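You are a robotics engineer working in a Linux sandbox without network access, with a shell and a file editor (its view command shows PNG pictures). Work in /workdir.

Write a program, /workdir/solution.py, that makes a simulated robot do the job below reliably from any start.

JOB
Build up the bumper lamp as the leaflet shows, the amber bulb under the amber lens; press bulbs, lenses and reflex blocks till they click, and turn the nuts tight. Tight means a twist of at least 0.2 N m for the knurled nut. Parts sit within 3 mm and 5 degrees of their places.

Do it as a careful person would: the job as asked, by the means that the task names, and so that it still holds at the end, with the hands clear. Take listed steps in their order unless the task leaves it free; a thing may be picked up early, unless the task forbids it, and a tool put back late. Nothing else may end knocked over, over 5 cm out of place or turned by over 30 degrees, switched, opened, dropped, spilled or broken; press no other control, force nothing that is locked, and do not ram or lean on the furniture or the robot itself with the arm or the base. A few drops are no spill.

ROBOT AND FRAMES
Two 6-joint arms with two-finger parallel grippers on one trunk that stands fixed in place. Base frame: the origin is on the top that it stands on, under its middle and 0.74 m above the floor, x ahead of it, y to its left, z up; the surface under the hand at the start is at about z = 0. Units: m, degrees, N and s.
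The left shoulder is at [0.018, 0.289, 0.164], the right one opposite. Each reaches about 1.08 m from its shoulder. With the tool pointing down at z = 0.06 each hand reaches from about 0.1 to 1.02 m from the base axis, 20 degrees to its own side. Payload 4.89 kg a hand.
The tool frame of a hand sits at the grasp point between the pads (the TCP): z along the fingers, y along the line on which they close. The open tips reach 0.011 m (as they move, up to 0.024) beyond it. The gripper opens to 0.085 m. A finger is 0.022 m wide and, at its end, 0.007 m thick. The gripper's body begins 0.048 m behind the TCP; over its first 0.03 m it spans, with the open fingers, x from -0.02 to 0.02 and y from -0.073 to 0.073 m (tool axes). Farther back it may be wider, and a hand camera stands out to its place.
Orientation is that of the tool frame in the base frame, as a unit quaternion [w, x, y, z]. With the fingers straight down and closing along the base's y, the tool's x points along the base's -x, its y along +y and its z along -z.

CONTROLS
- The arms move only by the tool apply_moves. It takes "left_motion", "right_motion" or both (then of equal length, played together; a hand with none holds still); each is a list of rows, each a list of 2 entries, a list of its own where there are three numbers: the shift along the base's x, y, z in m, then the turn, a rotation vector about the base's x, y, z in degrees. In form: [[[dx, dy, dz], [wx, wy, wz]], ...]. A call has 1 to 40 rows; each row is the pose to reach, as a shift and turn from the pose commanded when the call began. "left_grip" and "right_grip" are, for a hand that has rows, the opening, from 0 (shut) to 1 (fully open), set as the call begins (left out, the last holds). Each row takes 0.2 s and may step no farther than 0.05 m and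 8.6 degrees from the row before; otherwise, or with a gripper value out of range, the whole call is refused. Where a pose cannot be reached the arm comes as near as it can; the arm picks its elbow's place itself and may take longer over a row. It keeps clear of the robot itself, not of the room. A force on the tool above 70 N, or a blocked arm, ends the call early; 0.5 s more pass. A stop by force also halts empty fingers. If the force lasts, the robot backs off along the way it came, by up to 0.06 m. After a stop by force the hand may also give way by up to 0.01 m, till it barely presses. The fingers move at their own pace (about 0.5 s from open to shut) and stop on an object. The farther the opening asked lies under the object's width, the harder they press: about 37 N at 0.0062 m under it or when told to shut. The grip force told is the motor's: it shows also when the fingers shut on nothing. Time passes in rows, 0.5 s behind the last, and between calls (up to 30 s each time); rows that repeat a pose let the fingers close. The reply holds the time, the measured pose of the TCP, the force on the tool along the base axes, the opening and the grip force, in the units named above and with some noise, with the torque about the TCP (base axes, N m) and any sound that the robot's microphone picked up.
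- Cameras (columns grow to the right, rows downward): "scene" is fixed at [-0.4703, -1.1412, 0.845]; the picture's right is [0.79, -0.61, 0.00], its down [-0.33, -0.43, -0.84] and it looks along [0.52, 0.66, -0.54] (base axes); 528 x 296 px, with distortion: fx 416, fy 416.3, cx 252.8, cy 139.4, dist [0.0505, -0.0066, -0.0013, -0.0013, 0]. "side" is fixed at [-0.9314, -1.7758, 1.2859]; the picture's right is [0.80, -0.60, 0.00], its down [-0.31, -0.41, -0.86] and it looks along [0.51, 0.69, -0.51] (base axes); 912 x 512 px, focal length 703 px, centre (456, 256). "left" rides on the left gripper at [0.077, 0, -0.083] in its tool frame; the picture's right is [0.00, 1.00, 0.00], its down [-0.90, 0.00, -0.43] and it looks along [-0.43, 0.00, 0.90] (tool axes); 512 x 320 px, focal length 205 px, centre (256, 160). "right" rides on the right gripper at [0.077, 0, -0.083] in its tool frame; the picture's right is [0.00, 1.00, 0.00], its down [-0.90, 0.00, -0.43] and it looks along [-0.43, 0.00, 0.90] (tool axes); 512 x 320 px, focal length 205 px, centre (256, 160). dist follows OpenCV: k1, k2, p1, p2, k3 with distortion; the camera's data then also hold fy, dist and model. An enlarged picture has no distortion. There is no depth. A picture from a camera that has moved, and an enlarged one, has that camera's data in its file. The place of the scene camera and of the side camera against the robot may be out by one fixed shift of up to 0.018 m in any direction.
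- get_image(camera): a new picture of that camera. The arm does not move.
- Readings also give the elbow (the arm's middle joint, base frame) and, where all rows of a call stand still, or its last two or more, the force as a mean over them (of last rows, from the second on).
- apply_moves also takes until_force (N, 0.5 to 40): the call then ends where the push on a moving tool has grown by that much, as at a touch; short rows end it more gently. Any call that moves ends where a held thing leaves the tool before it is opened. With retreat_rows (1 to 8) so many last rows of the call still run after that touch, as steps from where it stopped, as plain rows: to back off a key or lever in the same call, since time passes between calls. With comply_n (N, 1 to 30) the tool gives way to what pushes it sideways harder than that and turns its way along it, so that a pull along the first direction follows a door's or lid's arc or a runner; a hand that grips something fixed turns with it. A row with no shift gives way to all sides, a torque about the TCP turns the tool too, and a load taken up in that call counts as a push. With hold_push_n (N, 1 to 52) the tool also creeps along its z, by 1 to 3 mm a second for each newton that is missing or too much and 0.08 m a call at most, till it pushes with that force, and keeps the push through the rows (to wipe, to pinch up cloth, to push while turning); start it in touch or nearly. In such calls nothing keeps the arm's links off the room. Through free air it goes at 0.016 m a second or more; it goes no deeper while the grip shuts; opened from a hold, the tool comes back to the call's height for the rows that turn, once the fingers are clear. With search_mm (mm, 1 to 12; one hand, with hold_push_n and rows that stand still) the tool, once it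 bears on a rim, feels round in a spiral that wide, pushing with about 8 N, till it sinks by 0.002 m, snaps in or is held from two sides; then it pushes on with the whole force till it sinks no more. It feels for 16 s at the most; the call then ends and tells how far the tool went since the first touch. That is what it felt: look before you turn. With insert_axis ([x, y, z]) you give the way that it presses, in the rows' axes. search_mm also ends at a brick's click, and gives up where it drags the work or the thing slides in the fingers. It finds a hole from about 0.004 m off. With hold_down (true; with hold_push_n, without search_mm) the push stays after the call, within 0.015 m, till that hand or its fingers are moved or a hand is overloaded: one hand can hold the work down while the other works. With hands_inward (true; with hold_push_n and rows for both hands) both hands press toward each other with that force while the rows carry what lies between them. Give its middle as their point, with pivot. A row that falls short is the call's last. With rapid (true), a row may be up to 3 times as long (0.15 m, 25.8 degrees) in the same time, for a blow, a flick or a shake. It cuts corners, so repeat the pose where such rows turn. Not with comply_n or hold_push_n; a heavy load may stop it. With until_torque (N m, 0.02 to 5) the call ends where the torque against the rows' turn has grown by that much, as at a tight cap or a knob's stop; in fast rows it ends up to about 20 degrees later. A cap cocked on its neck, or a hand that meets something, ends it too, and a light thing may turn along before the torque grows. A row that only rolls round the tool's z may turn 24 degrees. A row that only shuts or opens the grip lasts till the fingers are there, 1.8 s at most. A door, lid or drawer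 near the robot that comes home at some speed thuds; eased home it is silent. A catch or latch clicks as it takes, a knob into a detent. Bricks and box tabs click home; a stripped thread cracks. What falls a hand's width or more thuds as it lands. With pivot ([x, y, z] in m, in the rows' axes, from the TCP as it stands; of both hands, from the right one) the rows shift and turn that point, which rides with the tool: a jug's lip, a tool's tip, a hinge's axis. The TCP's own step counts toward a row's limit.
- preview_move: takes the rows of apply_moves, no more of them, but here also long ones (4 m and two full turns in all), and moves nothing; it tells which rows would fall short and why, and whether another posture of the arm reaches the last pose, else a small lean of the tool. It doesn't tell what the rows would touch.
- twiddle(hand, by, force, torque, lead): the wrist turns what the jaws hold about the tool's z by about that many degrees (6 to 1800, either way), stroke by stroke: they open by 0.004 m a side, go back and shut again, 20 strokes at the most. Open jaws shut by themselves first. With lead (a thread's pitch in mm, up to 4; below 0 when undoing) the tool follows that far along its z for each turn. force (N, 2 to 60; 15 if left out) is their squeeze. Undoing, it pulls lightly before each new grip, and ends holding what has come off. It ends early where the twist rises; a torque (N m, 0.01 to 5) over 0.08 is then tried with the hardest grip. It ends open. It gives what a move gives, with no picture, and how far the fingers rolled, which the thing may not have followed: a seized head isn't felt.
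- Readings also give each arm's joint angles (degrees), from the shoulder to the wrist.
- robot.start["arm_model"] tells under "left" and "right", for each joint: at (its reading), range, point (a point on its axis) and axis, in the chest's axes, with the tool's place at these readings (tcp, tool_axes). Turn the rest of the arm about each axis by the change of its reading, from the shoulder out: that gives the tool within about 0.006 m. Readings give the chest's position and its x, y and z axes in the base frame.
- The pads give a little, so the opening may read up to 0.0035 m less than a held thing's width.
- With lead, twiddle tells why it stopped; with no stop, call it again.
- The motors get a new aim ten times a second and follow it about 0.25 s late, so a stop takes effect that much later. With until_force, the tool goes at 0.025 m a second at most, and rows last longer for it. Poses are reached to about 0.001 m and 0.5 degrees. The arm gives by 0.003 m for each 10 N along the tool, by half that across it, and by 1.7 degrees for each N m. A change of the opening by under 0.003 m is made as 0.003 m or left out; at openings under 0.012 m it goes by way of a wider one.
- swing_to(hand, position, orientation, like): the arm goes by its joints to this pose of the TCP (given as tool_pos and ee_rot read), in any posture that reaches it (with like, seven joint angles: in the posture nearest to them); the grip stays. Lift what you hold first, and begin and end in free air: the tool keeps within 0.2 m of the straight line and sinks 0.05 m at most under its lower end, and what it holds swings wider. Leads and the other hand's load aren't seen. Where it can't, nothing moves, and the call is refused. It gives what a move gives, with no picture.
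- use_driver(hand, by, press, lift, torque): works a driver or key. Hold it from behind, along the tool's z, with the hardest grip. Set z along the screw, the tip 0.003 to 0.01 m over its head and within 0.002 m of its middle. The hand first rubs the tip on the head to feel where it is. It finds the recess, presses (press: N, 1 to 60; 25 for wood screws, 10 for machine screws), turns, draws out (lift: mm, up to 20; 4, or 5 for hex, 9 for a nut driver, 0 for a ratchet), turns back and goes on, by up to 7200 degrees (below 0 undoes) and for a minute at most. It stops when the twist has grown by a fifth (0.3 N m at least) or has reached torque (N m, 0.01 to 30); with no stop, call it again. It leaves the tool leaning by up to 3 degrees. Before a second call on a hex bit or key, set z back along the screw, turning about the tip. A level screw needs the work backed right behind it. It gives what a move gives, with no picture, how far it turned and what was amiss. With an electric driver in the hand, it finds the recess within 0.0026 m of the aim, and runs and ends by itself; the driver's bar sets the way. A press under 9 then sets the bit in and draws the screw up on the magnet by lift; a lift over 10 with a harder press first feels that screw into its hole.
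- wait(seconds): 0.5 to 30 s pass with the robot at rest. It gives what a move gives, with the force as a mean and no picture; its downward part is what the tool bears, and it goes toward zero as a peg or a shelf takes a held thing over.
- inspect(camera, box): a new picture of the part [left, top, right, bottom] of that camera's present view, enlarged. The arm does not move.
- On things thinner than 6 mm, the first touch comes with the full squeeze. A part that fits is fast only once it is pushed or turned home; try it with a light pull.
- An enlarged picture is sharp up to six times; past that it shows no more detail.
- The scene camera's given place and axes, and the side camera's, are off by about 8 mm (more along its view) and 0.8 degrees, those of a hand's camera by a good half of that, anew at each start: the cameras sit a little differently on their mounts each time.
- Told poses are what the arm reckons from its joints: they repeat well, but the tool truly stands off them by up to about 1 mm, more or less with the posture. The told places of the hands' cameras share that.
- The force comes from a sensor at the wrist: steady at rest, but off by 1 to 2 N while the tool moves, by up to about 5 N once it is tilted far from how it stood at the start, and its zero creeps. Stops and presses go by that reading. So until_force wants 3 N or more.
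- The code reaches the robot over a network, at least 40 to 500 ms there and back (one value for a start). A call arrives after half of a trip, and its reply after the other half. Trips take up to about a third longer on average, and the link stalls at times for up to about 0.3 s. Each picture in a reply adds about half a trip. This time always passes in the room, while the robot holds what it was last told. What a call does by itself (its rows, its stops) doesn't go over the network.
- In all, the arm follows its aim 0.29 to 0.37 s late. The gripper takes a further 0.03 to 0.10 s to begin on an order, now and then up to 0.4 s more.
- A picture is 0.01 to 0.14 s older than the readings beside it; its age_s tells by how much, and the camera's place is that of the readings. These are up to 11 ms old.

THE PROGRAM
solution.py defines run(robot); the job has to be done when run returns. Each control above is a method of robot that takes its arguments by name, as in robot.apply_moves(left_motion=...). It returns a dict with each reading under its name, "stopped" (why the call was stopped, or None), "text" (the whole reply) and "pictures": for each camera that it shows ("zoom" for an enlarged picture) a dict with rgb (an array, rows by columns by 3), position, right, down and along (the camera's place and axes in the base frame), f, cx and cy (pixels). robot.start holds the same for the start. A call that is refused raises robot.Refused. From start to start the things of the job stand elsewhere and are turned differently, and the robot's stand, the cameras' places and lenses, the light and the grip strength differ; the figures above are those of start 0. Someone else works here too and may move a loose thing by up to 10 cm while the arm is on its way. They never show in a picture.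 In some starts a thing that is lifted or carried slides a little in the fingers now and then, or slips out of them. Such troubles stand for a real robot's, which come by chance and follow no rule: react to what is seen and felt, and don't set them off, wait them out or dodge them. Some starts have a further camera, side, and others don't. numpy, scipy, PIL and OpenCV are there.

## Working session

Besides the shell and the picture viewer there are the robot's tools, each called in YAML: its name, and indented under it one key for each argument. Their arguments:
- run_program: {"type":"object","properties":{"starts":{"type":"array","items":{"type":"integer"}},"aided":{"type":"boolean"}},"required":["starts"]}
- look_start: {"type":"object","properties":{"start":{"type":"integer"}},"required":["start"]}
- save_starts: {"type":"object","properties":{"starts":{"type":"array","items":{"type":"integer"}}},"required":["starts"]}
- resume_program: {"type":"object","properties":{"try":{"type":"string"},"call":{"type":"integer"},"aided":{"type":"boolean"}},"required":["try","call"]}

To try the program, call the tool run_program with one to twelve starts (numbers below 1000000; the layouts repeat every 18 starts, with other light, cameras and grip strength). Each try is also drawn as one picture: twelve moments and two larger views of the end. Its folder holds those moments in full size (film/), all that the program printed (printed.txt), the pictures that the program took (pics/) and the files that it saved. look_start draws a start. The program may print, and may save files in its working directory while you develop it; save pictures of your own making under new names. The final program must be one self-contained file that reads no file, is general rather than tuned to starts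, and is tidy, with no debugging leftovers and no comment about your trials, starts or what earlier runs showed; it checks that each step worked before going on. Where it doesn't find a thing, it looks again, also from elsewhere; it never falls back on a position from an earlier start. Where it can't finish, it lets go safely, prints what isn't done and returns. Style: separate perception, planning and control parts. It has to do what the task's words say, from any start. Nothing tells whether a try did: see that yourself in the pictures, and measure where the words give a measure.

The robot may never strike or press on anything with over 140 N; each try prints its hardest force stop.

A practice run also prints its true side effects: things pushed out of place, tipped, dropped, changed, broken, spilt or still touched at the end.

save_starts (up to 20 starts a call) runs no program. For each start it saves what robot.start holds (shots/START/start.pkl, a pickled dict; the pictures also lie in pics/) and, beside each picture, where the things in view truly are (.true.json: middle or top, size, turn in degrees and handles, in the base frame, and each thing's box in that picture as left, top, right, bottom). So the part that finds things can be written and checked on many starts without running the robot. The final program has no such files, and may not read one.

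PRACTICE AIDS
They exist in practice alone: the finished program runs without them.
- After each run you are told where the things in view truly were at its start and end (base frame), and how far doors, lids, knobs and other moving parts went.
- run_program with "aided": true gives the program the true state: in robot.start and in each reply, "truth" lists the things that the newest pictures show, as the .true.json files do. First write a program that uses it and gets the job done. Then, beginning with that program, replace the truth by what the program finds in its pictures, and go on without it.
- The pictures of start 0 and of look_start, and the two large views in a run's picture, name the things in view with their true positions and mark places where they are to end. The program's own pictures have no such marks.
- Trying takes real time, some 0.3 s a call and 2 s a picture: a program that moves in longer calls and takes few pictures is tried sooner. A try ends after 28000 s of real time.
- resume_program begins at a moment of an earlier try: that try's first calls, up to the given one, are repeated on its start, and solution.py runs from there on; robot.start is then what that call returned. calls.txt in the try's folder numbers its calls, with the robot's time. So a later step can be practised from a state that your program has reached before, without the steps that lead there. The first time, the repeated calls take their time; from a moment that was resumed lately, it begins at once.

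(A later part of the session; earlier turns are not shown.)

```bash
cd /workdir && cat src/25_edges.py src/30_find.py
```

```text
# ======================================================================================
# Perception: fitting a model's edges to pictures
# ======================================================================================

SWELL = 0.1 * MM  # by about so much do glare and shade make a thing look larger or smaller


def edge_points(shape, at, picture, count):
    """Evenly spread points on the edges that face the camera: (points, image normals pointing in, tones)."""
    start, end, first, second, inward, tone = shape.edges.transpose(1, 0, 2)
    eye = carry(inverse(at), picture.eye)
    fronts = [np.sum((eye - start) * normal, axis=1) > 0 for normal in (first, second)]
    shown = np.nonzero((fronts[0] != fronts[1]) | (shape.creases & fronts[0]))[0]
    run = picture.project(carry(at, end[shown])) - picture.project(carry(at, start[shown]))
    if len(shown) == 0:
        return np.zeros((0, 3)), np.zeros((0, 2)), np.zeros((0, 3))
    lengths = np.linalg.norm(run, axis=1)
    total = np.cumsum(lengths)
    marks = (np.arange(count) + 0.5) / count * total[-1]
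    index = np.searchsorted(total, marks)
    edge, t = shown[index], 1 - (total[index] - marks) / lengths[index]
    local = start[edge] + t[:, None] * (end - start)[edge]
    points = carry(at, local)
    normals = unit(run[index]) @ [[0, 1], [-1, 0]]
    inside = picture.project(carry(at, local + 1e-4 * inward[edge])) - picture.project(points)
    normals *= np.where(np.sum(inside * normals, axis=1) < 0, -1, 1)[:, None]
    keep = ~behind_solids(local, eye, shape.solids, 0.00015)
    return points[keep], normals[keep], tone[edge][keep]


def hue_apart(slopes, colours, brightness):
    """Colour slopes (..., 3) in which mere shading, even of a coloured face, comes out grey."""
    shading = slopes.mean(axis=-1, keepdims=True)
    return shading + (slopes * colours.mean(axis=-1, keepdims=True) - colours * shading) / (1.5 * brightness + 20)


def contrast(slopes, tones):
    """How strongly colour slopes (..., 3) speak for edges of those tones."""
    return np.where(np.any(tones != 0, axis=-1), np.sum(slopes * tones, axis=-1),
                    0.7 * np.sqrt(np.mean(slopes ** 2, axis=-1)))


def look_up(image, pixels, border=cv2.BORDER_CONSTANT):
    flat = pixels.reshape(len(pixels), -1, 2).astype(np.float32)
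    found = cv2.remap(image, flat, None, cv2.INTER_LINEAR, borderMode=border)
    return found.reshape(pixels.shape[:-1] + image.shape[2:])


def edge_offsets(picture, pixels, normals, tones, reach):
    """How far along each normal the picture's edge lies (pixels), and how clear it is (0 to 1)."""
    steps = np.arange(-int(reach) - 3, int(reach) + 4)
    across = normals @ [[0, 1], [-1, 0]]
    grid = (pixels[:, None, None] + steps[:, None, None] * normals[:, None, None]
            + np.array([-2, 0, 2])[:, None] * across[:, None, None])
    profile = look_up(picture.smooth, grid, cv2.BORDER_REPLICATE).mean(axis=2)
    slopes = hue_apart((profile[:, 2:] - profile[:, :-2]) / 2, profile[:, 1:-1], profile.mean(axis=(1, 2), keepdims=True))
    strength = contrast(slopes, tones[:, None])
    before, middle, after = strength[:, :-2], strength[:, 1:-1], strength[:, 2:]
    peaks = np.where((middle >= before) & (middle > after), np.clip(middle, 0, None), 0)
    best = np.argmax(peaks ** 0.7 * np.exp(-(steps[2:-2] / (reach + 1)) ** 2), axis=1)
    rows = np.arange(len(pixels))
    b, m, a = before[rows, best], middle[rows, best], after[rows, best]
    fine = np.clip(0.5 * (a - b) / np.maximum(2 * m - a - b, 1e-6), -0.5, 0.5)
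    peak = peaks[rows, best]
    return steps[2:-2][best] + fine, peak ** 2 / (peak ** 2 + 2.0 ** 2)


@dataclass
class Fit:
    """A fitted pose, the share of its edges in view that the pictures bear out, the share in view, and its spread."""
    pose: np.ndarray
    score: float = 0.0
    seen: float = 0.0
    spread: np.ndarray = field(default_factory=lambda: np.eye(6))

    @property
    def merit(self):
        return self.score * np.sqrt(self.seen)


def fit_edges(shape, start, pictures, freedom, reach=3 * MM, others=(), frame=np.eye(3), looseness=0.4 * MM):
    """Moves a model from its start until its edges lie on the pictures' edges.

    freedom tells how far the pose may be off: three shifts and three turns along the frame's axes.
    Where there are several pictures, each may be off on its own by about the looseness.
    """
    axes = np.kron(np.eye(2), frame)
    size, count = 7 + 2 * len(pictures), 240
    prior = np.eye(size) / (looseness if len(pictures) > 1 else 1e-6) ** 2
    prior[:6, :6], prior[-1, -1] = axes @ np.diag(1 / np.square(freedom)) @ axes.T, 1 / SWELL ** 2
    at, slips, shrink, fit = start, np.zeros((len(pictures), 2)), 0.0, Fit(start)
    for span in np.r_[np.geomspace(reach, 0.5 * MM, 7), 0.4 * MM, 0.4 * MM]:
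        rows, misses, weights, scales, in_view = [], [], [], [], 0.0
        for k, picture in enumerate(pictures):
            points, normals, tones = edge_points(shape, at, picture, count)
            seen = picture.shows(points, others)
            if not seen.any():
                continue
            points, normals, tones, in_view = points[seen], normals[seen], tones[seen], in_view + seen.mean()
            scale, pixels = picture.scale(points)[:, None], picture.project(points)
            typical = float(np.median(scale))
            offsets, clear = edge_offsets(picture, pixels + (slips[k] + shrink * normals) * typical, normals, tones,
                                          max(2.0, span * typical))
            lean = -np.sum(normals * (pixels - picture.centre), axis=1) / picture.f
            pull = np.c_[normals, lean] @ picture.pose[:3, :3].T * scale
            row = np.zeros((len(points), size))
            row[:, :6] = np.c_[pull, np.radians(np.cross(points - at[:3, 3], pull))]
            row[:, 6 + 2 * k:8 + 2 * k], row[:, -1] = normals * typical, typical
            rows.append(row), misses.append(offsets), weights.append(clear)
            scales.append(np.full(len(points), typical))
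        if sum(map(len, rows)) < 12:
            return Fit(start)
        rows, misses, weights, scales = map(np.concatenate, (rows, misses, weights, scales))
        moved, change = np.r_[step_between(start, at), slips.ravel(), shrink], np.zeros(size)
        for narrowing in (1, 0.6, 0.4, 0.4):
            width = np.maximum(0.7, narrowing * span * scales)
            trust = weights / (1 + ((misses - rows @ change) / width) ** 2) ** 2 / (4 * width ** 2)
            normal = rows.T @ (rows * trust[:, None]) + prior
            change = np.linalg.solve(normal, rows.T @ (trust * misses) - prior @ moved)
        at, slips, shrink = nudge(at, change[:6]), slips + change[6:-1].reshape(-1, 2), shrink + change[-1]
        close = np.abs(misses - rows @ change) < np.maximum(1.0, 0.3 * MM * scales)
        fit = Fit(at, float(np.mean(weights * close)), in_view / len(pictures), np.linalg.inv(normal)[:6, :6])
    return fit


def scan_edges(shape, poses, shifts, pictures, masks, keep=1, count=90):
    """Tries every pose at every shift and returns those with the best colour slopes under their edges.

    The shifts begin with the nearest ones. They are either the same for all poses or given for each.
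    """
    shifts = np.broadcast_to(shifts, (len(poses),) + shifts.shape[-2:])
    stride = np.median(np.linalg.norm(shifts[:, 1] - shifts[:, 0], axis=1))
    scores, counts = np.zeros((2,) + shifts.shape[:2])
    for picture, mask in zip(pictures, masks):
        scale = picture.f / np.linalg.norm(poses[0][:3, 3] - picture.eye)
        blur = max(0.8, 0.6 * stride * scale)
        image = cv2.GaussianBlur(picture.smooth, (0, 0), blur)
        slopes = [hue_apart(slope, image, image.mean(axis=2, keepdims=True)) for slope in np.gradient(image, axis=(1, 0))]
        slopes, mask = np.concatenate(slopes, axis=2) * blur, mask.astype(np.float32)
        for k, at in enumerate(poses):
            points, normals, tones = edge_points(shape, at, picture, count)
            if len(points) == 0:
                continue
            pixels = picture.project(points[:, None] + shifts[k])
            found, weights = look_up(slopes, pixels), look_up(mask, pixels)
            across = found[..., :3] * normals[:, None, :1] + found[..., 3:] * normals[:, None, 1:]
            strength = contrast(across, tones[:, None])
            scores[k] += np.sum(weights * strength / (np.abs(strength) + 6), axis=0)
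            counts[k] += weights.sum(axis=0)
    scores /= counts + 0.3 * count * np.sqrt(len(pictures))
    return [shift(shifts[k, np.argmax(scores[k])]) @ poses[k] for k in np.argsort(-scores.max(axis=1))[:keep]]


# ======================================================================================
# Perception: finding things
# ======================================================================================

MAP_CELL = 0.004
MAP_POINTS = np.stack(np.meshgrid(np.arange(-0.12, 0.8, MAP_CELL), np.arange(-1.1, 1.1, MAP_CELL), 0.0,
                                  indexing="ij"), axis=-1)[:, :, 0]
ON_BENCH = [0.004, 0.004, 0.001, 0.3, 0.3, 5]
RIM_WIDTH = 0.0014  # a fit may take one edge of a reflector's rim for the other


def best_fit(fits):
    return max(fits, key=lambda fit: fit.merit)


class Survey:
    """Wide pictures of the bench, from which large things are found and small ones are spotted."""

    def __init__(self, pictures, bench):
        self.pictures, self.on_bench = pictures, box_distance(MAP_POINTS, bench) < 0
        self.open = [picture.open_pixels() for picture in pictures]
        self.bench = [picture.open_pixels(bench) for picture in pictures]
        self.colours = [picture.colours(mask) for picture, mask in zip(pictures, self.bench)]

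    def share_map(self, marked, usable, points):
        """For each cell of the map: the share of the pictures that have its point marked."""
        votes, weights = np.zeros((2,) + MAP_POINTS.shape[:2], np.float32)
        for picture, marks, free in zip(self.pictures, marked, usable):
            pixels = picture.project(points)
            weight = (picture.eye[2] / np.linalg.norm(points - picture.eye, axis=-1)) ** 4
            votes += weight * look_up((marks & free).astype(np.float32), pixels)
            weights += weight * look_up(free.astype(np.float32), pixels)
        return votes / (weights + 0.01)

    def colour_map(self, colour, height, masks, known, margin):
        usable = [mask & ~picture.covered(known, margin) for picture, mask in zip(self.pictures, masks)]
        return self.share_map([colours[colour] for colours in self.colours], usable, MAP_POINTS + height * Z)

    def likely_poses(self, kind, known, count=6):
        """Where the kind's footprint best matches its colour on the map."""
        rest = kind.rests[0]
        votes = self.colour_map(kind.colour, (rest[2, 3] + kind.half[2]) / 2, self.open, known, 0.002) * self.on_bench
        reach = int(np.hypot(*kind.half[:2]) / MAP_CELL) + 6
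        matches = []
        for yaw in kind.yaws:
            inside = np.zeros((2 * reach + 1,) * 2, np.uint8)
            for at, half in Thing(kind, turn(Z, yaw)).boxes():
                outline = carry(at, corners(half))[:, 1::-1] / MAP_CELL + reach
                cv2.fillConvexPoly(inside, cv2.convexHull(outline.round().astype(np.int32)), 1)
            around = cv2.dilate(inside, np.ones((9, 9), np.uint8)) - inside
            match = cv2.filter2D(votes, -1, inside / inside.sum() - 0.7 * around / around.sum(),
                                 borderType=cv2.BORDER_CONSTANT)
            cell = np.unravel_index(np.argmax(match), match.shape)
            matches.append((match[cell], shift(MAP_POINTS[cell]) @ turn(Z, yaw) @ rest))
        return [at for match, at in sorted(matches, key=lambda m: -m[0])[:count] if match > 0.15]

    def find(self, kind, known, freedom=ON_BENCH):
        """The best fit of a large thing, or None."""
        masks = [mask & ~picture.covered(known) for picture, mask in zip(self.pictures, self.open)]
        if kind is LEAFLET:
            poses = [shift(0.55, y, 0) @ turn(Z, yaw) for y in (-0.27, 0, 0.27) for yaw in range(-120, -59, 4)]
            starts = self._scan(kind, poses, level_grid(0.19, 0.012), masks, 3)
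        else:
            shifts = level_grid(0.02 + kind.half[2] / 3, 0.004)
            starts = [self._scan(kind, [at @ turn(Z, yaw) for yaw in range(-15, 16, 5)], shifts, masks, 1)[0]
                      for at in self.likely_poses(kind, known)]
        fits = [fit_edges(kind.shape, at, self.showing(at), freedom, 8 * MM, known, looseness=3 * MM) for at in starts]
        return best_fit(fits) if fits else None

    def showing(self, at):
        """The pictures that are nearest to a pose."""
        return sorted(self.pictures, key=lambda p: angle_between(at[:3, 3] - p.eye, p.pose[:3, 2] - Z))[:4]

    def _scan(self, kind, poses, shifts, masks, keep):
        chosen = self.showing(poses[len(poses) // 2])
        return scan_edges(kind.shape, poses, shifts, chosen, [masks[self.pictures.index(p)] for p in chosen], keep)

    def spots(self, known):
        """Places on the open bench where something small and not yet known lies, the clearest first."""
        return peaks_of(self.colour_map("odd", 0.012, self.bench, known, 0.004), MAP_POINTS + 0.012 * Z)

    def new_spots(self, kind, known, earlier, then):
        """Like spots, but also on and between the known things. It needs earlier pictures from the same
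        places, and the things as they lay then."""
        def moved(things, others):
            return [thing for thing in things if all(np.linalg.norm(thing.at - o.at) > 0.004 for o in others)]

        alike = [thing for thing in known if thing.kind.colour == kind.colour]
        marked, usable = [], []
        for picture, before, colours, mask in zip(self.pictures, earlier, self.colours, self.open):
            unexplained = ~picture.covered(moved(known, then), 0.003)
            unexplained &= colours["odd"] | ~picture.covered(moved(then, known), 0.012)
            coloured = colours[kind.colour] & ~picture.covered(alike, 0.002) & (kind is not REFLECTOR)
            marked.append(picture.changes(before) & (unexplained | coloured))
            usable.append(mask & before.open_pixels())
        points = on_top(MAP_POINTS, known) + 0.012 * Z
        return peaks_of(self.share_map(marked, usable, points) * self.on_bench, points)


def peaks_of(votes, points):
    votes = cv2.GaussianBlur(ndimage.grey_opening(votes, 3), (0, 0), 2)
    peaks = (votes == ndimage.maximum_filter(votes, 9)) & (votes > 0.12)
    return list(points[peaks][np.argsort(-votes[peaks])])


def on_top(points, things):
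    """The points let down on to the bench, or on to the low things that lie there."""
    heights = np.zeros(points.shape[:-1])
    for box in (box for thing in things if thing.kind is not LEAFLET for box in thing.boxes()):
        over = box_distance(points * [1, 1, 0] + box[0][2, 3] * Z, box) < 0
        heights = np.maximum(heights, over * (box[0][2, 3] + np.abs(box[0][2, :3]) @ box[1]))
    return points * [1, 1, 0] + heights[..., None] * Z


def camera_fix(pictures, housing):
    """How a camera truly sits on its mount, and the housing's pose, from pictures of the housing."""
    def expected(picture, guess):
        return picture.pose @ inverse(picture.told @ from_step(guess[:6])) @ nudge(housing, guess[6:])

    def misses(guess):
        seen = [np.linalg.solve(np.linalg.cholesky(fit.spread + posture), step_between(expected(p, guess), fit.pose))
                for p, fit in zip(pictures, fits) if fit.score > 0.35]
        return np.concatenate(seen + [guess / prior])

    posture = np.diag(np.square([0.25 * MM] * 3 + [0.06] * 3))
    prior = np.array([0.006] * 3 + [1] * 3 + [0.02, 0.02, 0.002, 0.2, 0.2, 3])
    poses = [housing @ turn(Z, yaw) for yaw in (-1.5, 0, 1.5)]
    starts = [scan_edges(HOUSING.shape, poses, level_grid(0.02, 0.0015), [p], [p.open_pixels()], count=200)[0]
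              for p in pictures]
    guess = np.zeros(12)
    for reach in (3 * MM, 1 * MM):
        fits = [fit_edges(HOUSING.shape, at, [p], [0.005] * 3 + [1] * 3, reach) for at, p in zip(starts, pictures)]
        guess = least_squares(misses, guess, x_scale=prior, loss="soft_l1").x
        starts = [expected(picture, guess) for picture in pictures]
    agreeing = [fit.score > 0.35 and gap_between(fit.pose, at)[0] < 1.5 * MM for fit, at in zip(fits, starts)]
    return from_step(guess[:6]), nudge(housing, guess[6:]), sum(agreeing)


def strip_colours(pictures, housing):
    """The colours of the three strips that mark the bays, in the bays' order."""
    shades = []
    for x in BAYS:
        points = carry(housing, (rectangle(15, 2, STRIP_PLACE[1], (x, STRIP_PLACE[0]))) * MM)
        seen = [look_up(p.smooth, p.project(points))[p.shows(points, [Thing(HOUSING, shift(-MM * Z) @ housing)])]
                for p in pictures]
        shades.append(np.median(np.concatenate(seen), axis=0))
    red, green, blue = np.transpose(shades)
    white = np.argmax(blue / red)
    amber = np.argmax(np.where(np.arange(3) == white, 0, green / red))
    return ["white" if k == white else "amber" if k == amber else "red" for k in range(3)]


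def colour_share(thing, picture, mask, others=()):
    """How much of the thing's inner part the picture shows in a mask's colour."""
    points = carry(thing.pose, np.random.default_rng(0).uniform(-0.65, 0.65, (150, 3)) * thing.kind.half)
    points = points[picture.shows(points, others)]
    return float(np.mean(look_up(mask.astype(np.float32), picture.project(points)))) if len(points) else 0.0


def upper_side(at):
    """Which way is up across a round part's axis, in the part's frame."""
    across = at[2, :3] * [1, 1, 0]
    return unit(across) if np.linalg.norm(across) > 0.2 else X


def laid_flat(kind, at):
    """A pose with its lean taken out, as if the part lay alone on the bench at the origin."""
    up = at[2, :3]
    if kind in BULBS or (kind is NUT and abs(up[2]) < 0.7):
        side, height = upper_side(at), kind.half[0]
    else:
        side = np.eye(3)[np.argmax(np.abs(up))] * np.sign(up)
        height = np.abs(side) @ kind.half
    level = Rotation.align_vectors([Z], [at[:3, :3] @ side])[0].as_matrix()
    return pose(level @ at[:3, :3], height * Z)


def lies_flat(thing):
    rest = laid_flat(thing.kind, thing.pose)
    return gap_between(thing.pose, rest)[1] < (8 if thing.kind in BULBS else 5) and abs(thing.at[2] - rest[2, 3]) < 0.003


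def clearances(thing, others):
    """How far a thing is above the bench, and how far from the nearest other thing."""
    skin = thing.skin()
    return skin[:, 2].min(), min([box_distance(skin, box).min() for o in others for box in o.boxes()], default=1)


def rolled_right(at, pictures, others):
    """A bulb's pose, rolled about its axis till its wedge base fits best."""
    freedom = [0.0003, 0.0003, 0.0003, 0.5, 0.5, 8]
    return best_fit([fit_edges(WEDGE, at @ turn(Z, roll), pictures, freedom, 1.5 * MM, others, at[:3, :3])
                     for roll in range(0, 180, 15)]).pose


def flat_fit(kind, start, pictures, others):
    """Fits a part that lies flat on the bench. A bulb may have tipped a little, which takes two pictures to tell."""
    def fitted(at, reach=3 * MM):
        rest = laid_flat(kind, at)
        place = pictures[-1].on_level(pictures[-1].project(at[:3, 3]), rest[2, 3]) * [1, 1, 0]
        frame = np.c_[unit(np.cross(rest[:3, 2], Z)), rest[:3, 2], Z] if kind in BULBS else np.eye(3)
        turns = [5 if len(pictures) > 1 else 0.3, 8, 8] if kind in BULBS else [0.3, 0.3, 8]
        return fit_edges(kind.shape, shift(place) @ rest, pictures, [0.004, 0.004, 0.0005] + turns, reach, others, frame)

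    fit = fitted(start)
    if kind is REFLECTOR and abs(fit.pose[2, 2]) > 0.7:
        down, up = sorted([fit, fitted(fit.pose @ turn(X, 180))], key=lambda fit: fit.pose[2, 2])
        up = best_fit([up] + [fitted(up.pose @ shift(step), 0.8 * MM) for step in ring(RIM_WIDTH, 0, 4)])
        return down if down.score > up.score + 0.12 else up  # the few edges of its back also fit its front
    return fitted(rolled_right(fit.pose, pictures, others)) if kind in BULBS else fit


def settled_fit(kind, start, pictures, others):
    """Fits a part at rest. It is taken to lie flat, unless it has something to lean on and clearly does so."""
    def free_fit(at):
        return fit_edges(kind.shape, at, pictures, [0.0015, 0.0015, 0.0015, 8, 8, 5], 3 * MM, others)

    if kind is BEZEL:
        freedom = [0.002, 0.002, 0.001, 0.5, 1, 3]
        return best_fit([fit_edges(shape, start, pictures, freedom, 3 * MM, others, start[:3, :3])
                         for shape in (kind.shape, MIRRORING_BEZEL)])
    flat = flat_fit(kind, start, pictures, others)
    was_flat = lies_flat(Thing(kind, start))
    if was_flat and (flat.merit > 0.9 or clearances(Thing(kind, flat.pose), others)[1] > 0.003):
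        return flat
    free = free_fit(flat.pose if was_flat else start)
    if kind in BULBS:
        free = free_fit(rolled_right(free.pose, pictures, others))
    if clearances(Thing(kind, free.pose), others)[0] < -0.002 or lies_flat(Thing(kind, free.pose)):
        return best_fit([flat, flat_fit(kind, free.pose, pictures, others)])
    return free if free.merit > flat.merit + (0.08 if was_flat else -0.03) else flat


@dataclass
class Find:
    """A part that was seen, and how much of its outline was in view."""
    thing: Thing
    seen: float

    @property
    def likeness(self):
        return self.thing.likeness

    def bears_out(self, other):
        """Whether this and a find from another side are both fair, and put the same part in the same place."""
        apart = np.linalg.norm(self.thing.corners()[:, None] - other.thing.corners(), axis=2).min(axis=1)
        return (self.thing.kind is other.thing.kind and min(self.likeness, other.likeness) > 0.42
                and np.median(apart) < 0.003)


def judged(kind, fit, pictures, masks, known):
    thing = Thing(kind, fit.pose)
    share = np.mean([colour_share(thing, picture, mask, known) for picture, mask in zip(pictures, masks)])
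    thing.likeness = fit.merit * min(1, share / 0.4)
    return Find(thing, fit.seen)


def recognise(picture, spot, kinds, known, bench):
    """The part that an enlarged picture most likely shows on the bench near a spot, or None."""
    free = picture.open_pixels() & ~picture.covered(known)
    colours = picture.colours(free & picture.open_pixels(bench))
    scale, finds = picture.scale(spot), []
    near = np.linalg.norm(picture.pixels() - picture.project(spot), axis=-1) < 0.045 * scale
    for kind in kinds:
        mask = colours[kind.colour] & free
        least = np.prod(np.sort(kind.half)[:2]) * scale ** 2
        if np.sum(mask & near) < least:
            continue
        dense = cv2.GaussianBlur(cv2.resize(mask.astype(np.float32), None, fx=0.25, fy=0.25), (0, 0),
                                 0.25 * np.mean(kind.half) * scale) * near[::4, ::4]
        pixel = 4 * np.array(np.unravel_index(np.argmax(dense), dense.shape)[::-1]) + 1.5
        poses = [shift(picture.on_level(pixel, rest[2, 3]) * [1, 1, 0]) @ turn(Z, yaw) @ rest
                 for rest in kind.rests for yaw in kind.yaws]
        keep_best = 2 if kind in BULBS else 4
        starts = scan_edges(kind.shape, poses, level_grid(0.014, 0.002), [picture], [free], keep_best, 70)
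        fit = best_fit([settled_fit(kind, at, [picture], known) for at in starts])
        finds.append(judged(kind, fit, [picture], [mask], known))
    return max(finds, key=lambda find: find.likeness, default=None)


def attitudes(kind, step=15):
    """Rotations that cover the ways in which a part can be turned, but for those that look alike."""
    rolls = [0] if kind is NUT else range(0, 180, 45 if kind in BULBS else step)
    for tilt in range(0, 181 if kind in BULBS or kind is REFLECTOR else 91, step):
        for heading in np.linspace(0, 360, max(1, round(360 / step * np.sin(np.radians(tilt)))), endpoint=False):
            yield from (turn(Z, heading) @ turn(Y, tilt) @ turn(Z, roll) for roll in rolls)


def recognise_fallen(pictures, spot, kind, known, bench):
    """Finds a part that may lie in any way near a spot, in pictures from several sides. None if none fits."""
    masks = [picture.open_pixels() for picture in pictures]
    shape, alike = kind.shape, [thing for thing in known if thing.kind is kind]
    poses = [shift(spot) @ attitude for attitude in attitudes(kind)]
    starts = scan_edges(shape, poses, ball_grid(0.024, 0.004), pictures, masks, 40, 40)
    fits = [fit_edges(shape, at, pictures, [0.005] * 3 + [12] * 3, 5 * MM, known) for at in starts]
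    fits = sorted(fits, key=lambda fit: -fit.merit)[:6]
    flips = [np.eye(4), turn(Y, 180)]
    if kind in BULBS:
        flips = [shift(0.007 * Z) @ flip @ shift(-0.007 * Z) @ turn(Z, roll) for flip in flips for roll in (0, 60, 120)]
    fits = [fit_edges(shape, fit.pose @ flip, pictures, [0.003] * 3 + [10] * 3, 2.5 * MM, known)
            for fit in fits for flip in flips]
    colour = "pale" if kind.colour == "white" else kind.colour
    shades = [picture.colours(picture.open_pixels(bench) & ~picture.covered(known))[colour] | (kind is REFLECTOR)
              for picture in pictures]
    finds = []
    for fit in fits:
        thing = Thing(kind, fit.pose)
        above, beside = clearances(thing, known)
        if above > -0.002 and min(above, beside) < 0.003 and all(np.linalg.norm(thing.at - o.at) > 0.01 for o in alike):
            fit = flat_fit(kind, fit.pose, pictures, known) if lies_flat(thing) or beside > 0.012 else fit
            finds.append(judged(kind, fit, pictures, shades, known))
    return max(finds, key=lambda find: find.likeness, default=None)


def fallen_bezel(pictures, last, known):
    """Fits the bezel round the pose in which it was last had. It may lie askew on the things there."""
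    heights = on_top(MAP_POINTS, known)[..., 2].astype(np.float32)
    frame = rectangle(0.166, 0.026, -BEZEL.half[2])
    underside = np.linspace(frame, np.roll(frame, 1, axis=0), 16, endpoint=False).reshape(-1, 3)
    heading, grid = np.degrees(np.arctan2(last[1, 0], last[0, 0])), level_grid(0.11, 0.007)
    poses = [shift(*last[:2, 3], 0) @ turn(Z, heading + yaw) @ turn(Y, pitch) @ turn(X, roll)
             for yaw in range(-42, 43, 3) for pitch in range(-24, 25, 3) for roll in (0, -20, 20, -45, 45)]
    shifts = []
    for at in poses:
        points = carry(at, underside)[:, None] + grid
        below = look_up(heights, (points - MAP_POINTS[0, 0])[..., 1::-1] / MAP_CELL)
        shifts.append(grid + (below - points[..., 2]).max(axis=0)[:, None] * Z)
    masks = [picture.open_pixels() for picture in pictures]
    starts = scan_edges(BEZEL.shape, poses, np.array(shifts), pictures, masks, 30, 50)
    return best_fit([fit_edges(BEZEL.shape, at, pictures, [0.006] * 3 + [12, 3, 3], 8 * MM, known, at[:3, :3], MM)
                     for at in starts])


def held_fit(kind, expected, picture):
    """Fits a part between the pads. It may have slid or turned there, but the farther, the clearer the proof asked."""
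    shape, axes, mask, roll = kind.shape.in_any_light(), picture.tool[:3, :3], picture.open_pixels(level=None), 0.0
    if kind in BULBS and abs(axes[:, 1] @ expected[:3, 2]) < 0.5:
        across = unit(np.cross(axes[:, 1], expected[:3, 2]))
        axes, roll = np.c_[across, axes[:, 1], np.cross(across, axes[:, 1])], 4.0
    level = kind is BEZEL  # it is always carried level, and so slides only downwards

    def rated_fits(reach, angles, give, turning, doubt):
        grid = level_grid(reach, 0.0015)[:, [0, 2, 1]]
        shifts = (grid[grid[:, 0] == 0] if level else grid) @ axes.T
        poses = [nudge(expected, np.r_[0, 0, 0, angle * axes[:, 1]]) for angle in angles]
        starts = scan_edges(shape, poses, shifts[shifts @ picture.tool[:3, 2] > -0.006], [picture], [mask], keep=2)
        freedom = [0.0007 if level else 0.003, 0.0007, 0.003, give, turning, give + roll]
        fits = [fit_edges(shape, at, [picture], freedom, 2 * MM, frame=axes) for at in [expected] + starts]
        return [(fit.score - np.dot(gap_between(expected, fit.pose), [10, 0.004]) - doubt, fit) for fit in fits]

    rated = (rated_fits(0.009, [0], 0.3, 0.1, 0) + rated_fits(0.027, [0], 0.3, 0.1, 0)
             + rated_fits(0.018, range(-28, 29, 4), 1, 5, 0.1))
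    return max(rated, key=lambda pair: pair[0])[1]


def face_points(thing, end, stride=0.0002):
    """A grid on the middle of a part's top (end 1) or bottom (end -1); its rows run the longer way."""
    half = thing.kind.half
    x, y = np.meshgrid(*(np.arange(-0.65 * h, 0.65 * h, stride) for h in half[:2]))
    grid = np.stack([x, y, np.full_like(x, end * half[2])], axis=-1)
    return carry(thing.pose, grid if half[0] > half[1] else grid.transpose(1, 0, 2))


def ripple(picture, thing, end):
    """How strongly a face shows the ribs of a lens's top or the prisms of a reflex block's top."""
    stride = 0.0002
    shade = np.log(look_up(picture.smooth, picture.project(face_points(thing, end, stride))).mean(axis=2) + 5)
    profile = shade.mean(axis=0)
    profile = (profile - ndimage.gaussian_filter1d(profile, 12)) * np.hanning(len(profile))

    def strengths(*rates):
        turns = np.outer(rates, np.arange(len(profile))) * stride / thing.kind.pattern
        return np.abs(np.exp(2j * np.pi * turns) @ profile) * 4 / len(profile)

    return float(strengths(0.97, 1, 1.03).max() - 1.3 * strengths(0.7, 1.3, 1.5).mean())
```

```bash
cd /workdir && cat src/70_scout.py src/65_rig.py src/50_world.py
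```

```text
SURVEY_POSES = (((0.36, 0.14, 0.34, 0, 30), (0.42, 0.16, 0.34, 0, -3), (0.42, 0.56, 0.34, 0, -3),
                 (0.36, 0.62, 0.34, 0, 30), (0.22, 0.82, 0.33, 70, 22)),
                ((0.3, -0.05, 0.34, -30, 28), (0.36, 0.36, 0.34, -20, 15), (0.36, 0.76, 0.33, -30, 20),
                 (0.08, 0.8, 0.3, 80, 25)))
HOUSING_VIEWS = ((0, 0), (0, 32), (55, 22), (-55, 22), (90, 35), (-90, 35), (0, -20), (30, 30), (-30, 30),
                 (120, 25), (-120, 25))
ALL_ROUND = [(yaw, pitch) for pitch in (22, 8, 35) for yaw in (0, 35, -35, 70, -70, 110, -110, 150, -150)]
PLAIN_FACE, PATTERNED_FACE = 0.0025, 0.012


def views_unlike(sights):
    """The directions to look from, those first that differ from the earlier lines of sight."""
    def likeness(direction):
        other = turn(Z, direction[0])[:3, :3] @ turn(Y, -direction[1])[:3, :3] @ -Z
        return -min([30] + [angle_between(other, sight) for sight in sights])

    return sorted(ALL_ROUND, key=likeness)


class Scout:
    """Looks about with the hands' cameras and keeps the world up to date."""

    def __init__(self, rig):
        self.rig, self.world = rig, rig.world

    def wide_pictures(self, stations):
        """Wide pictures from those of the (arm, tool pose) stations that can be reached."""
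        pictures = []
        for arm, tool in sorted(stations, key=lambda s: -gap_between(s[0].tool, s[0].waiting_pose)[0]):
            try:
                self.rig.travel(arm, tool, grip=FULL_OPENING)
            except Trouble:
                continue
            pictures.append(self.rig.picture(arm))
        return pictures

    def survey_pictures(self, poses):
        return self.wide_pictures([(arm, arm.mirrored(*values)) for arm in self.rig.arms for values in poses])

    def explore(self):
        """Finds the housing and the leaflet, calibrates the cameras, then finds all the rest."""
        world, pictures = self.world, []
        for poses in SURVEY_POSES:
            pictures += self.survey_pictures(poses)
            survey = Survey(pictures, world.bench())
            fits = [survey.find(kind, []) for kind in (HOUSING, LEAFLET)]
            if all(fit and fit.score > 0.4 for fit in fits):
                break
        else:
            raise Trouble("the housing or the leaflet was not found")
        world.housing = Thing(HOUSING, fits[0].pose)
        world.things = [world.housing, Thing(LEAFLET, fits[1].pose)]
        world.unexplored = world.unexplored[1:] + [world.low_stock()]
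        for arm in self.rig.arms[::-1]:
            self.calibrate(arm)
        for picture in pictures:
            picture.pose = picture.told @ self.rig.arm_of(picture).camera_fix
        survey = Survey(pictures, world.bench())
        world.things = [world.housing]
        for kind in (LEAFLET, BEZEL) + PROPS:
            self.add_large(survey, kind)
        self.identify(survey)
        world.unexplored = [] if world.loose(PARTS_BOX) else [world.low_stock()]
        world.first_pictures, world.first_things = pictures, [Thing(thing.kind, thing.pose) for thing in world.things]

    def add_large(self, survey, kind):
        fit = survey.find(kind, self.world.things, [0.004, 0.004, 0.004, 2, 6, 5] if kind is BEZEL else ON_BENCH)
        note(kind.name, fit and (round(fit.score, 2), to_step(fit.pose)))
        if fit and fit.score > 0.3:
            self.world.things.append(Thing(kind, fit.pose))

    def calibrate(self, arm):
        housing, pictures = self.world.housing, []
        points = carry(housing.pose, rectangle(0.11, 0.045, 0.03))
        for tool in self.rig.viewpoints(arm, points, 0.24, HOUSING_VIEWS, [housing]):
            self.rig.travel(arm, tool)
            pictures.append(self.rig.picture(arm, carry(housing.pose, corners([0.125, 0.055, 0.015], 0.02 * Z))))
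            if len(pictures) >= 6:
                fix, at, agreeing = camera_fix(pictures, housing.pose)
                note("calibration", arm.hand, to_step(fix), to_step(at), agreeing)
                keep("calibration", pictures)
                if agreeing >= 5:
                    arm.camera_fix, arm.housing, housing.pose = fix, at, at
                    for picture in pictures:
                        picture.pose = picture.told @ fix
                    self.world.bay_colours = strip_colours(pictures, at)
                    note(self.world.bay_colours)
                    return
        raise Trouble(f"the {arm.hand} camera could not be calibrated")

    def go_and_see(self, points, distance, directions=ALL_ROUND, without=(), arms=None):
        """Takes a camera to where it shows the points. Returns its arm, or None if neither can."""
        middle = np.mean(points, axis=0)
        for arm in arms or sorted(self.rig.arms, key=lambda arm: np.linalg.norm(arm.tool[:2, 3] - middle[:2])):
            for tool in itertools.islice(self.rig.viewpoints(arm, points, distance, directions, without), 3):
                try:
                    self.rig.travel(arm, tool, grip=FULL_OPENING)
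                    return arm
                except Trouble:
                    continue
        return None

    def identify(self, survey, centre=None):
        """Looks closely at the survey's spots, or at those round a centre, until no part is missing."""
        world, visited = self.world, []
        if BEZEL in world.missing():
            self.add_large(survey, BEZEL)
        while set(world.missing()) - {BEZEL}:
            spots = [spot for spot in survey.spots(world.things)
                     if not world.in_stock(spot) and all(np.linalg.norm(spot - other) > 0.015 for other in visited)
                     and (centre is None or np.linalg.norm(spot - centre) < 0.16)][:len(world.missing()) + 4]
            if not spots:
                return
            visited.append(next((spot for spot in spots if self.sees_well(spot)), spots[0]))
            self.examine(visited[-1])

    def sees_well(self, spot):
        arm = self.rig.working
        view = self.rig.view(arm, arm.joints)
        return (angle_between(view.eye - spot, Z) < 42 and arm.opening > FULL_OPENING - 0.005
                and view.shows(spot + ring(0.04, 0.01, 8), self.world.things).mean() > 0.9)

    def examine(self, spot, sought=None):
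        """Notes the part that lies at a spot. Where one look leaves doubt, or a kind is sought, it looks again."""
        world, pictures, kind, earlier = self.world, [], sought, []
        for distance, enough in ((0.32, 0.65), (0.25, 0.55), (0.25, 0.55)):
            directions = views_unlike([spot - picture.eye for picture in pictures])
            in_view = not pictures and self.sees_well(spot)
            if not in_view and not self.go_and_see(spot + ring(0.012, 0.008, 8), distance, directions):
                break
            pictures.append(self.rig.picture(self.rig.working, spot + corners([0.048, 0.048, 0.015])))
            find = recognise(pictures[-1], spot, world.small_kinds(), world.things, world.bench())
            note("spot", spot, find and (find.thing.kind.name, find.likeness, find.seen, find.thing.pose))
            keep("spot", pictures[-1:], spot=spot, sought=sought and sought.name, known=[(t.kind.name, t.pose) for t in world.things])
            if find and find.seen > 0.75 and (find.likeness > enough or any(map(find.bears_out, earlier))):
                return world.add(find.thing)
            if find and find.likeness > (0.5 if sought else 0.33):
                spot, kind, earlier = find.thing.at, sought or find.thing.kind, earlier + [find]
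            if kind is None:
                return
        find = len(pictures) > 1 and recognise_fallen(pictures, spot, kind, world.things, world.bench())
        note("fallen", find and (find.thing.kind.name, find.likeness, find.seen, find.thing.pose))
        if find and find.likeness > 0.5:
            world.add(find.thing)
        elif earlier:
            world.unclear.append(spot)

    def find_again(self, thing):
        """Looks for a part that is not where it was thought to be: near there first, then everywhere."""
        world, kind = self.world, thing.kind
        world.things.remove(thing)
        centre = on_top(thing.at, world.things) + 0.012 * Z
        if kind is BEZEL:
            self.find_bezel(thing.pose, centre)
        elif self.go_and_see(centre + ring(0.03, 0.02, 8), 0.36):
            self.identify(Survey([self.rig.picture(self.rig.working)], world.bench()), centre)
        self.search_changes(kind, centre)
        self.search_bench(kind)

    def find_bezel(self, last, centre):
        pictures = []
        for _ in range(3):
            directions = views_unlike([centre - picture.eye for picture in pictures])
            if self.go_and_see(centre + ring(0.06, 0.04, 8), 0.36, directions):
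                pictures.append(self.rig.picture(self.rig.working))
        fit = pictures and fallen_bezel(pictures, last, self.world.things)
        keep("bezel", pictures, last=last, known=[(t.kind.name, t.pose) for t in self.world.things])
        note("fallen bezel", fit and (fit.score, fit.seen, fit.pose))
        if fit and fit.merit > 0.4:
            self.world.add(Thing(BEZEL, fit.pose))

    def search_changes(self, kind, centre):
        """Takes the first wide pictures anew, those nearest to a place first, and looks where they have changed."""
        world, pictures, visited = self.world, [], []
        if kind is BEZEL or kind not in world.missing():
            return
        order = sorted(world.first_pictures, key=lambda p: angle_between(centre - p.eye, p.pose[:3, 2] - Z)
                       + 40 * (1 - p.shows(centre + ring(0.05, 0, 12)).mean()))
        for group in (order[:3], order[3:]):
            pictures += self.wide_pictures([(self.rig.arm_of(picture), picture.tool) for picture in group])
            earlier = [min(order, key=lambda old: np.dot(gap_between(old.pose, p.pose), [1, 0.01])) for p in pictures]
            spots = Survey(pictures, world.bench()).new_spots(kind, world.things, earlier, world.first_things)
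            note("changes", spots)
            keep("change", pictures + earlier, kind=kind.name, centre=centre, known=[(t.kind.name, t.pose) for t in world.things], then=[(t.kind.name, t.pose) for t in world.first_things])
            for spot in spots[:3] + [centre]:
                if not world.in_stock(spot) and all(np.linalg.norm(spot - other) > 0.012 for other in visited):
                    visited.append(spot)
                    self.examine(spot, kind)
                if kind not in world.missing():
                    return

    def search_bench(self, kind):
        pictures = []
        for poses in SURVEY_POSES:
            if kind in self.world.missing():
                pictures += self.survey_pictures(poses)
                self.identify(Survey(pictures, self.world.bench()))

    def find_top(self, thing):
        """Tells a part's top from its bottom by the pattern on it, and turns its pose to match."""
        ripples = {}
        for end in (1, -1):
            facing = end * thing.pose[:3, 2]
            if facing[2] < -0.5 or ripples.get(1, 0) > PATTERNED_FACE:
                continue
            yaw = np.degrees(np.arctan2(-facing[1], -facing[0]))
            sideways = [(yaw + side, pitch) for side in (0, 25, -25, 45, -45) for pitch in (45, 35)]
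            face = face_points(thing, end, 0.008).reshape(-1, 3)
            if self.go_and_see(face, 0.2, ALL_ROUND if facing[2] > 0.5 else sideways, [thing]):
                picture = self.rig.picture(self.rig.working, thing.corners(0.012))
                self.refit(thing, picture)
                ripples[end] = ripple(picture, thing, end)
                note("ripple", thing.kind.name, end, ripples[end])
                keep("end", [picture], kind=thing.kind.name, at=thing.pose, e=end)
        if ripples.get(-1, PLAIN_FACE) > ripples.get(1, PLAIN_FACE):
            thing.pose = thing.pose @ turn(Y, 180)
        thing.top_known = bool(ripples)

    def side_pictures(self, thing, arm):
        """A picture of a lying bulb from its side, if the arm can get one."""
        heading = np.degrees(np.arctan2(thing.pose[1, 2], thing.pose[0, 2]))
        directions = [(heading + side + off, pitch) for pitch in (48, 35) for off in (0, 25, -25) for side in (90, -90)]
        found = self.go_and_see(thing.skin()[::20], 0.18, directions, [thing], [arm])
        return [self.rig.picture(arm, thing.corners(0.012))] if found else []

    def refit(self, thing, picture, earlier=()):
        """Takes the pose of a loose part from a new picture, and from earlier ones where they agree with it."""
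        kind, others = thing.kind, self.world.others(thing)
        fit = settled_fit(kind, thing.pose, [picture], others)
        if fit.merit < 0.65:
            poses = [nudge(thing.pose, np.r_[0, 0, 0, yaw * Z]) for yaw in range(-15, 16, 5)]
            starts = scan_edges(kind.shape, poses, level_grid(0.01, 0.0015), [picture], [picture.open_pixels()], 2)
            fit = best_fit([fit] + [settled_fit(kind, at, [picture], others) for at in starts])
        keep("refit", [picture], kind=thing.kind.name, at=fit.pose, start=thing.pose, known=[(t.kind.name, t.pose) for t in others])
        note("refit", thing.kind.name, fit.score, fit.seen, step_between(thing.pose, fit.pose))
        if fit.merit < 0.42:
            raise Lost(thing, "is not where it was")
        if earlier:
            joint = settled_fit(kind, fit.pose, [*earlier, picture], others)
            keep("side", earlier, kind=thing.kind.name, at=joint.pose, start=fit.pose, known=[(t.kind.name, t.pose) for t in others])
            note("joint", joint.score, joint.seen, step_between(fit.pose, joint.pose))
            fit = joint if joint.merit > fit.merit - 0.2 else fit
        thing.pose = fit.pose

    def check_seat(self, thing):
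        """Makes sure by a picture that a part which was left in its seat stands there."""
        arm = self.rig.working
        home = self.rig.as_seen_by(arm, thing.pose)
        picture = self.rig.picture(arm, thing.corners(0.012))
        others = [other for other in self.world.others(thing) if other.fitted or other.kind is HOUSING]
        fit = fit_edges(thing.kind.shape.in_any_light(), home, [picture], [0.0015, 0.0015, 0.002, 3, 3, 3], 3 * MM, others)
        keep("seated", [picture], kind=thing.kind.name, at=fit.pose, start=home, known=[(t.kind.name, t.pose) for t in others])
        note("seated", fit.score, fit.seen, step_between(home, fit.pose))
        far, angle = gap_between(home, fit.pose)
        if fit.score < 0.4 or far > 0.007 or angle > 8:
            raise Lost(thing, "does not stand in its seat")


class Rig:
    """Both arms and the ways to move and look with them. One arm works while the other waits aside."""

    def __init__(self, robot, world):
        self.robot, self.world, self.readings = robot, world, dict(robot.start, sounds="")
        self.arms = [Arm(robot, hand, self.readings) for hand in HANDS]
        self.working = None

    def other(self, arm):
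        return self.arms[1 - self.arms.index(arm)]

    def arm_of(self, picture):
        return self.arms[HANDS.index(picture.hand)]

    def clicks(self):
        """How many parts have been heard to snap in, less those heard to pop out."""
        return self.readings["sounds"].count("snap") - self.readings["sounds"].count("pop")

    def as_seen_by(self, arm, at):
        """A pose at the housing, allowing for how that arm stands off its readings there."""
        return arm.housing @ inverse(self.world.housing.pose) @ at

    def space(self, arm, without=(), planned=True):
        """The arm's free space: with the other arm where it is, or where it is planned to wait."""
        other = self.other(arm)
        joints = WAITING_JOINTS if planned else other.joints
        bumps = [(shift(*at[:2], 0), np.array([0.03, 0.03, at[2] + 0.02])) for at in arm.bumps]
        return Space(arm.chain, other.chain, joints, self.world.boxes(without) + bumps, arm.barred)

    def drive(self, arm, target, grip=None, load=np.zeros((0, 4)), without=(), onward=()):
        """Takes the tool to a pose by a free way. Near the robot itself, that and the onward poses are previewed."""
        balls = np.r_[hand_balls(arm.opening), hand_balls(arm.opening if grip is None else grip), load]
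        space, goal = self.space(arm, without, False), arm.chain.joints(target)[0]
        way = None if np.isnan(goal[0]) else space.route(arm.joints, goal, balls, arm.trail)
        poses = way and arm.along(way)
        close = space.room([target, *onward], balls)[1].min() < 0.007
        if way is None or (close and not arm.in_reach(poses + list(onward))):
            raise NoWay(f"no free way for the {arm.hand} arm")
        arm.follow(poses, grip)
        arm.trail += way

    def stand_aside(self, arm):
        try:
            if gap_between(arm.tool, arm.waiting_pose)[0] > 0.01:
                self.drive(arm, arm.waiting_pose)
        except NoWay:
            raise Trouble(f"the {arm.hand} arm is hemmed in") from None

    def travel(self, arm, target, **options):
        self.stand_aside(self.other(arm))
        self.working = arm
        self.drive(arm, target, **options)

    def rods(self, arm, joints, other_joints):
        other = self.other(arm)
        groups = [[part[0] if part.ndim == 3 else part for part in a.chain.rods(q)]
                  for a, q in ((arm, joints), (other, other_joints))]
        return [np.concatenate(part) for part in zip(*groups, hand_rods(other.chain.tool(other_joints)[0]), MAST_RODS)]

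    def view(self, arm, joints):
        """What the arm's camera would see from a posture."""
        tool, rods = arm.chain.tool(joints)[0], self.rods(arm, joints, WAITING_JOINTS)
        return View(tool @ CAMERA_MOUNT @ arm.camera_fix, arm.focal, tool, FULL_OPENING, rods)

    def viewpoints(self, arm, points, distance, directions, without=()):
        """Those poses for (yaw, pitch) directions that the arm can take and that show the points."""
        tools = [viewpoint(np.mean(points, axis=0), distance, *direction) for direction in directions]
        things, robot = self.space(arm).room(tools, hand_balls(FULL_OPENING))
        others = self.world.others(*without)
        for tool, fine in zip(tools, (things > 0.015) & (robot > 0.005)):
            if fine and self.view(arm, arm.chain.joints(tool)[0]).shows(points, others).mean() > 0.85:
                yield tool

    def picture(self, arm, around=None):
        """A picture from the arm's camera; enlarged to the points, if any are given."""
        if around is None:
            data = self.robot.get_image(camera=arm.hand)["pictures"][arm.hand]
        else:
            view = View(arm.tool @ CAMERA_MOUNT @ arm.camera_fix, arm.focal, arm.tool, arm.opening, None)
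            pixels = view.project(around).clip(0, WIDE_SIZE)
            low, high = pixels.min(axis=0), pixels.max(axis=0)
            size = WIDE_SIZE * np.clip(np.max((high - low) / WIDE_SIZE), 1 / 6, 0.99)
            low = np.clip((low + high - size) / 2, 0, WIDE_SIZE - size)
            box = np.r_[low, low + size].round().astype(int).tolist()
            data = self.robot.inspect(camera=arm.hand, box=box)["pictures"]["zoom"]
        rods = self.rods(arm, arm.joints, self.other(arm).joints)
        return Picture(data, arm.camera_fix, arm.hand, arm.tool, arm.opening, rods)


class World:
    """What is known of the work station."""

    def __init__(self):
        self.things = []
        self.housing, self.bay_colours = None, []
        self.unclear = []  # places where something seems to lie that was not recognised
        self.first_pictures, self.first_things = [], []  # how it all looked and lay before the work began
        self.unexplored = [(shift(0.62, 0, 0.135), np.array([0.24, 1.2, 0.135])),
                           (shift(0.3, 0, 0), np.array([0.5, 1.2, 0.06]))]

    def bench(self):
        """The bench top as a box; the housing is bolted to its middle."""
        if self.housing is None:
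            return shift(0.3, 0, 0), np.array([0.32, 0.55, 0.1])
        return self.housing.pose @ shift(0, -0.075, 0), np.array([0.79, 0.385, 0.1])

    def over_housing(self):
        return self.housing.pose, np.array([0.19, 0.05, 0.15])

    def walls(self):
        """The wall behind the bench and the tall stock along it."""
        wall = shift(0.66, 0, 0) @ turn(Z, 90) if self.housing is None else self.housing.pose @ shift(0, -0.46, 0)
        return [(wall @ shift(0, -0.1, 0), np.array([1.2, 0.1, 0.62])), (wall, np.array([1.2, 0.082, 0.21]))]

    def low_stock(self):
        """The strip along the wall in which the parts box stands."""
        return self.housing.pose @ shift(0, -0.4, 0), np.array([1.2, 0.085, 0.11])

    def in_stock(self, point):
        strips = self.walls() + [self.low_stock()] * (not self.loose(PARTS_BOX))
        return min(box_distance(point, box) for box in strips) < 0.01

    def boxes(self, without=()):
        """Everything to keep clear of."""
        return self.walls() + self.unexplored + [box for thing in self.others(*without) for box in thing.boxes()]

    def others(self, *things):
        return [thing for thing in self.things if thing not in things]

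    def loose(self, kind):
        return [thing for thing in self.things if thing.kind is kind and not thing.fitted]

    def small_kinds(self):
        """The kinds of small parts that may still lie about."""
        return [kind for kind in KIT if kind is not BEZEL and (self.loose(kind) or kind in self.missing())]

    def add(self, thing):
        """Notes a part that was found. If it is one too many of its kind, the least sure of them is given up;
        but where all are fairly sure, one that lay near there has moved."""
        alike = self.loose(thing.kind)
        too_many = thing.kind not in self.missing()
        self.things.append(thing)
        if too_many:
            weakest = min(alike + [thing], key=lambda one: one.likeness)
            nearest = min(alike, key=lambda old: np.linalg.norm(old.at - thing.at))
            moved = weakest.likeness > 0.6 and np.linalg.norm(nearest.at - thing.at) < 0.16
            self.things.remove(nearest if moved else weakest)

    def missing(self):
        return [kind for kind, count in KIT.items() if sum(thing.kind is kind for thing in self.things) < count]


def viewpoint(point, distance, yaw, pitch):
    """The tool pose whose camera sees a point from that far, looking along yaw and pitch from straight down."""
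    tool = tool_at([0, 0, 0], yaw, 17.5 - pitch)
    camera = tool @ CAMERA_MOUNT @ turn(X, 8)
    return shift(point - distance * camera[:3, 2] - camera[:3, 3]) @ tool
```

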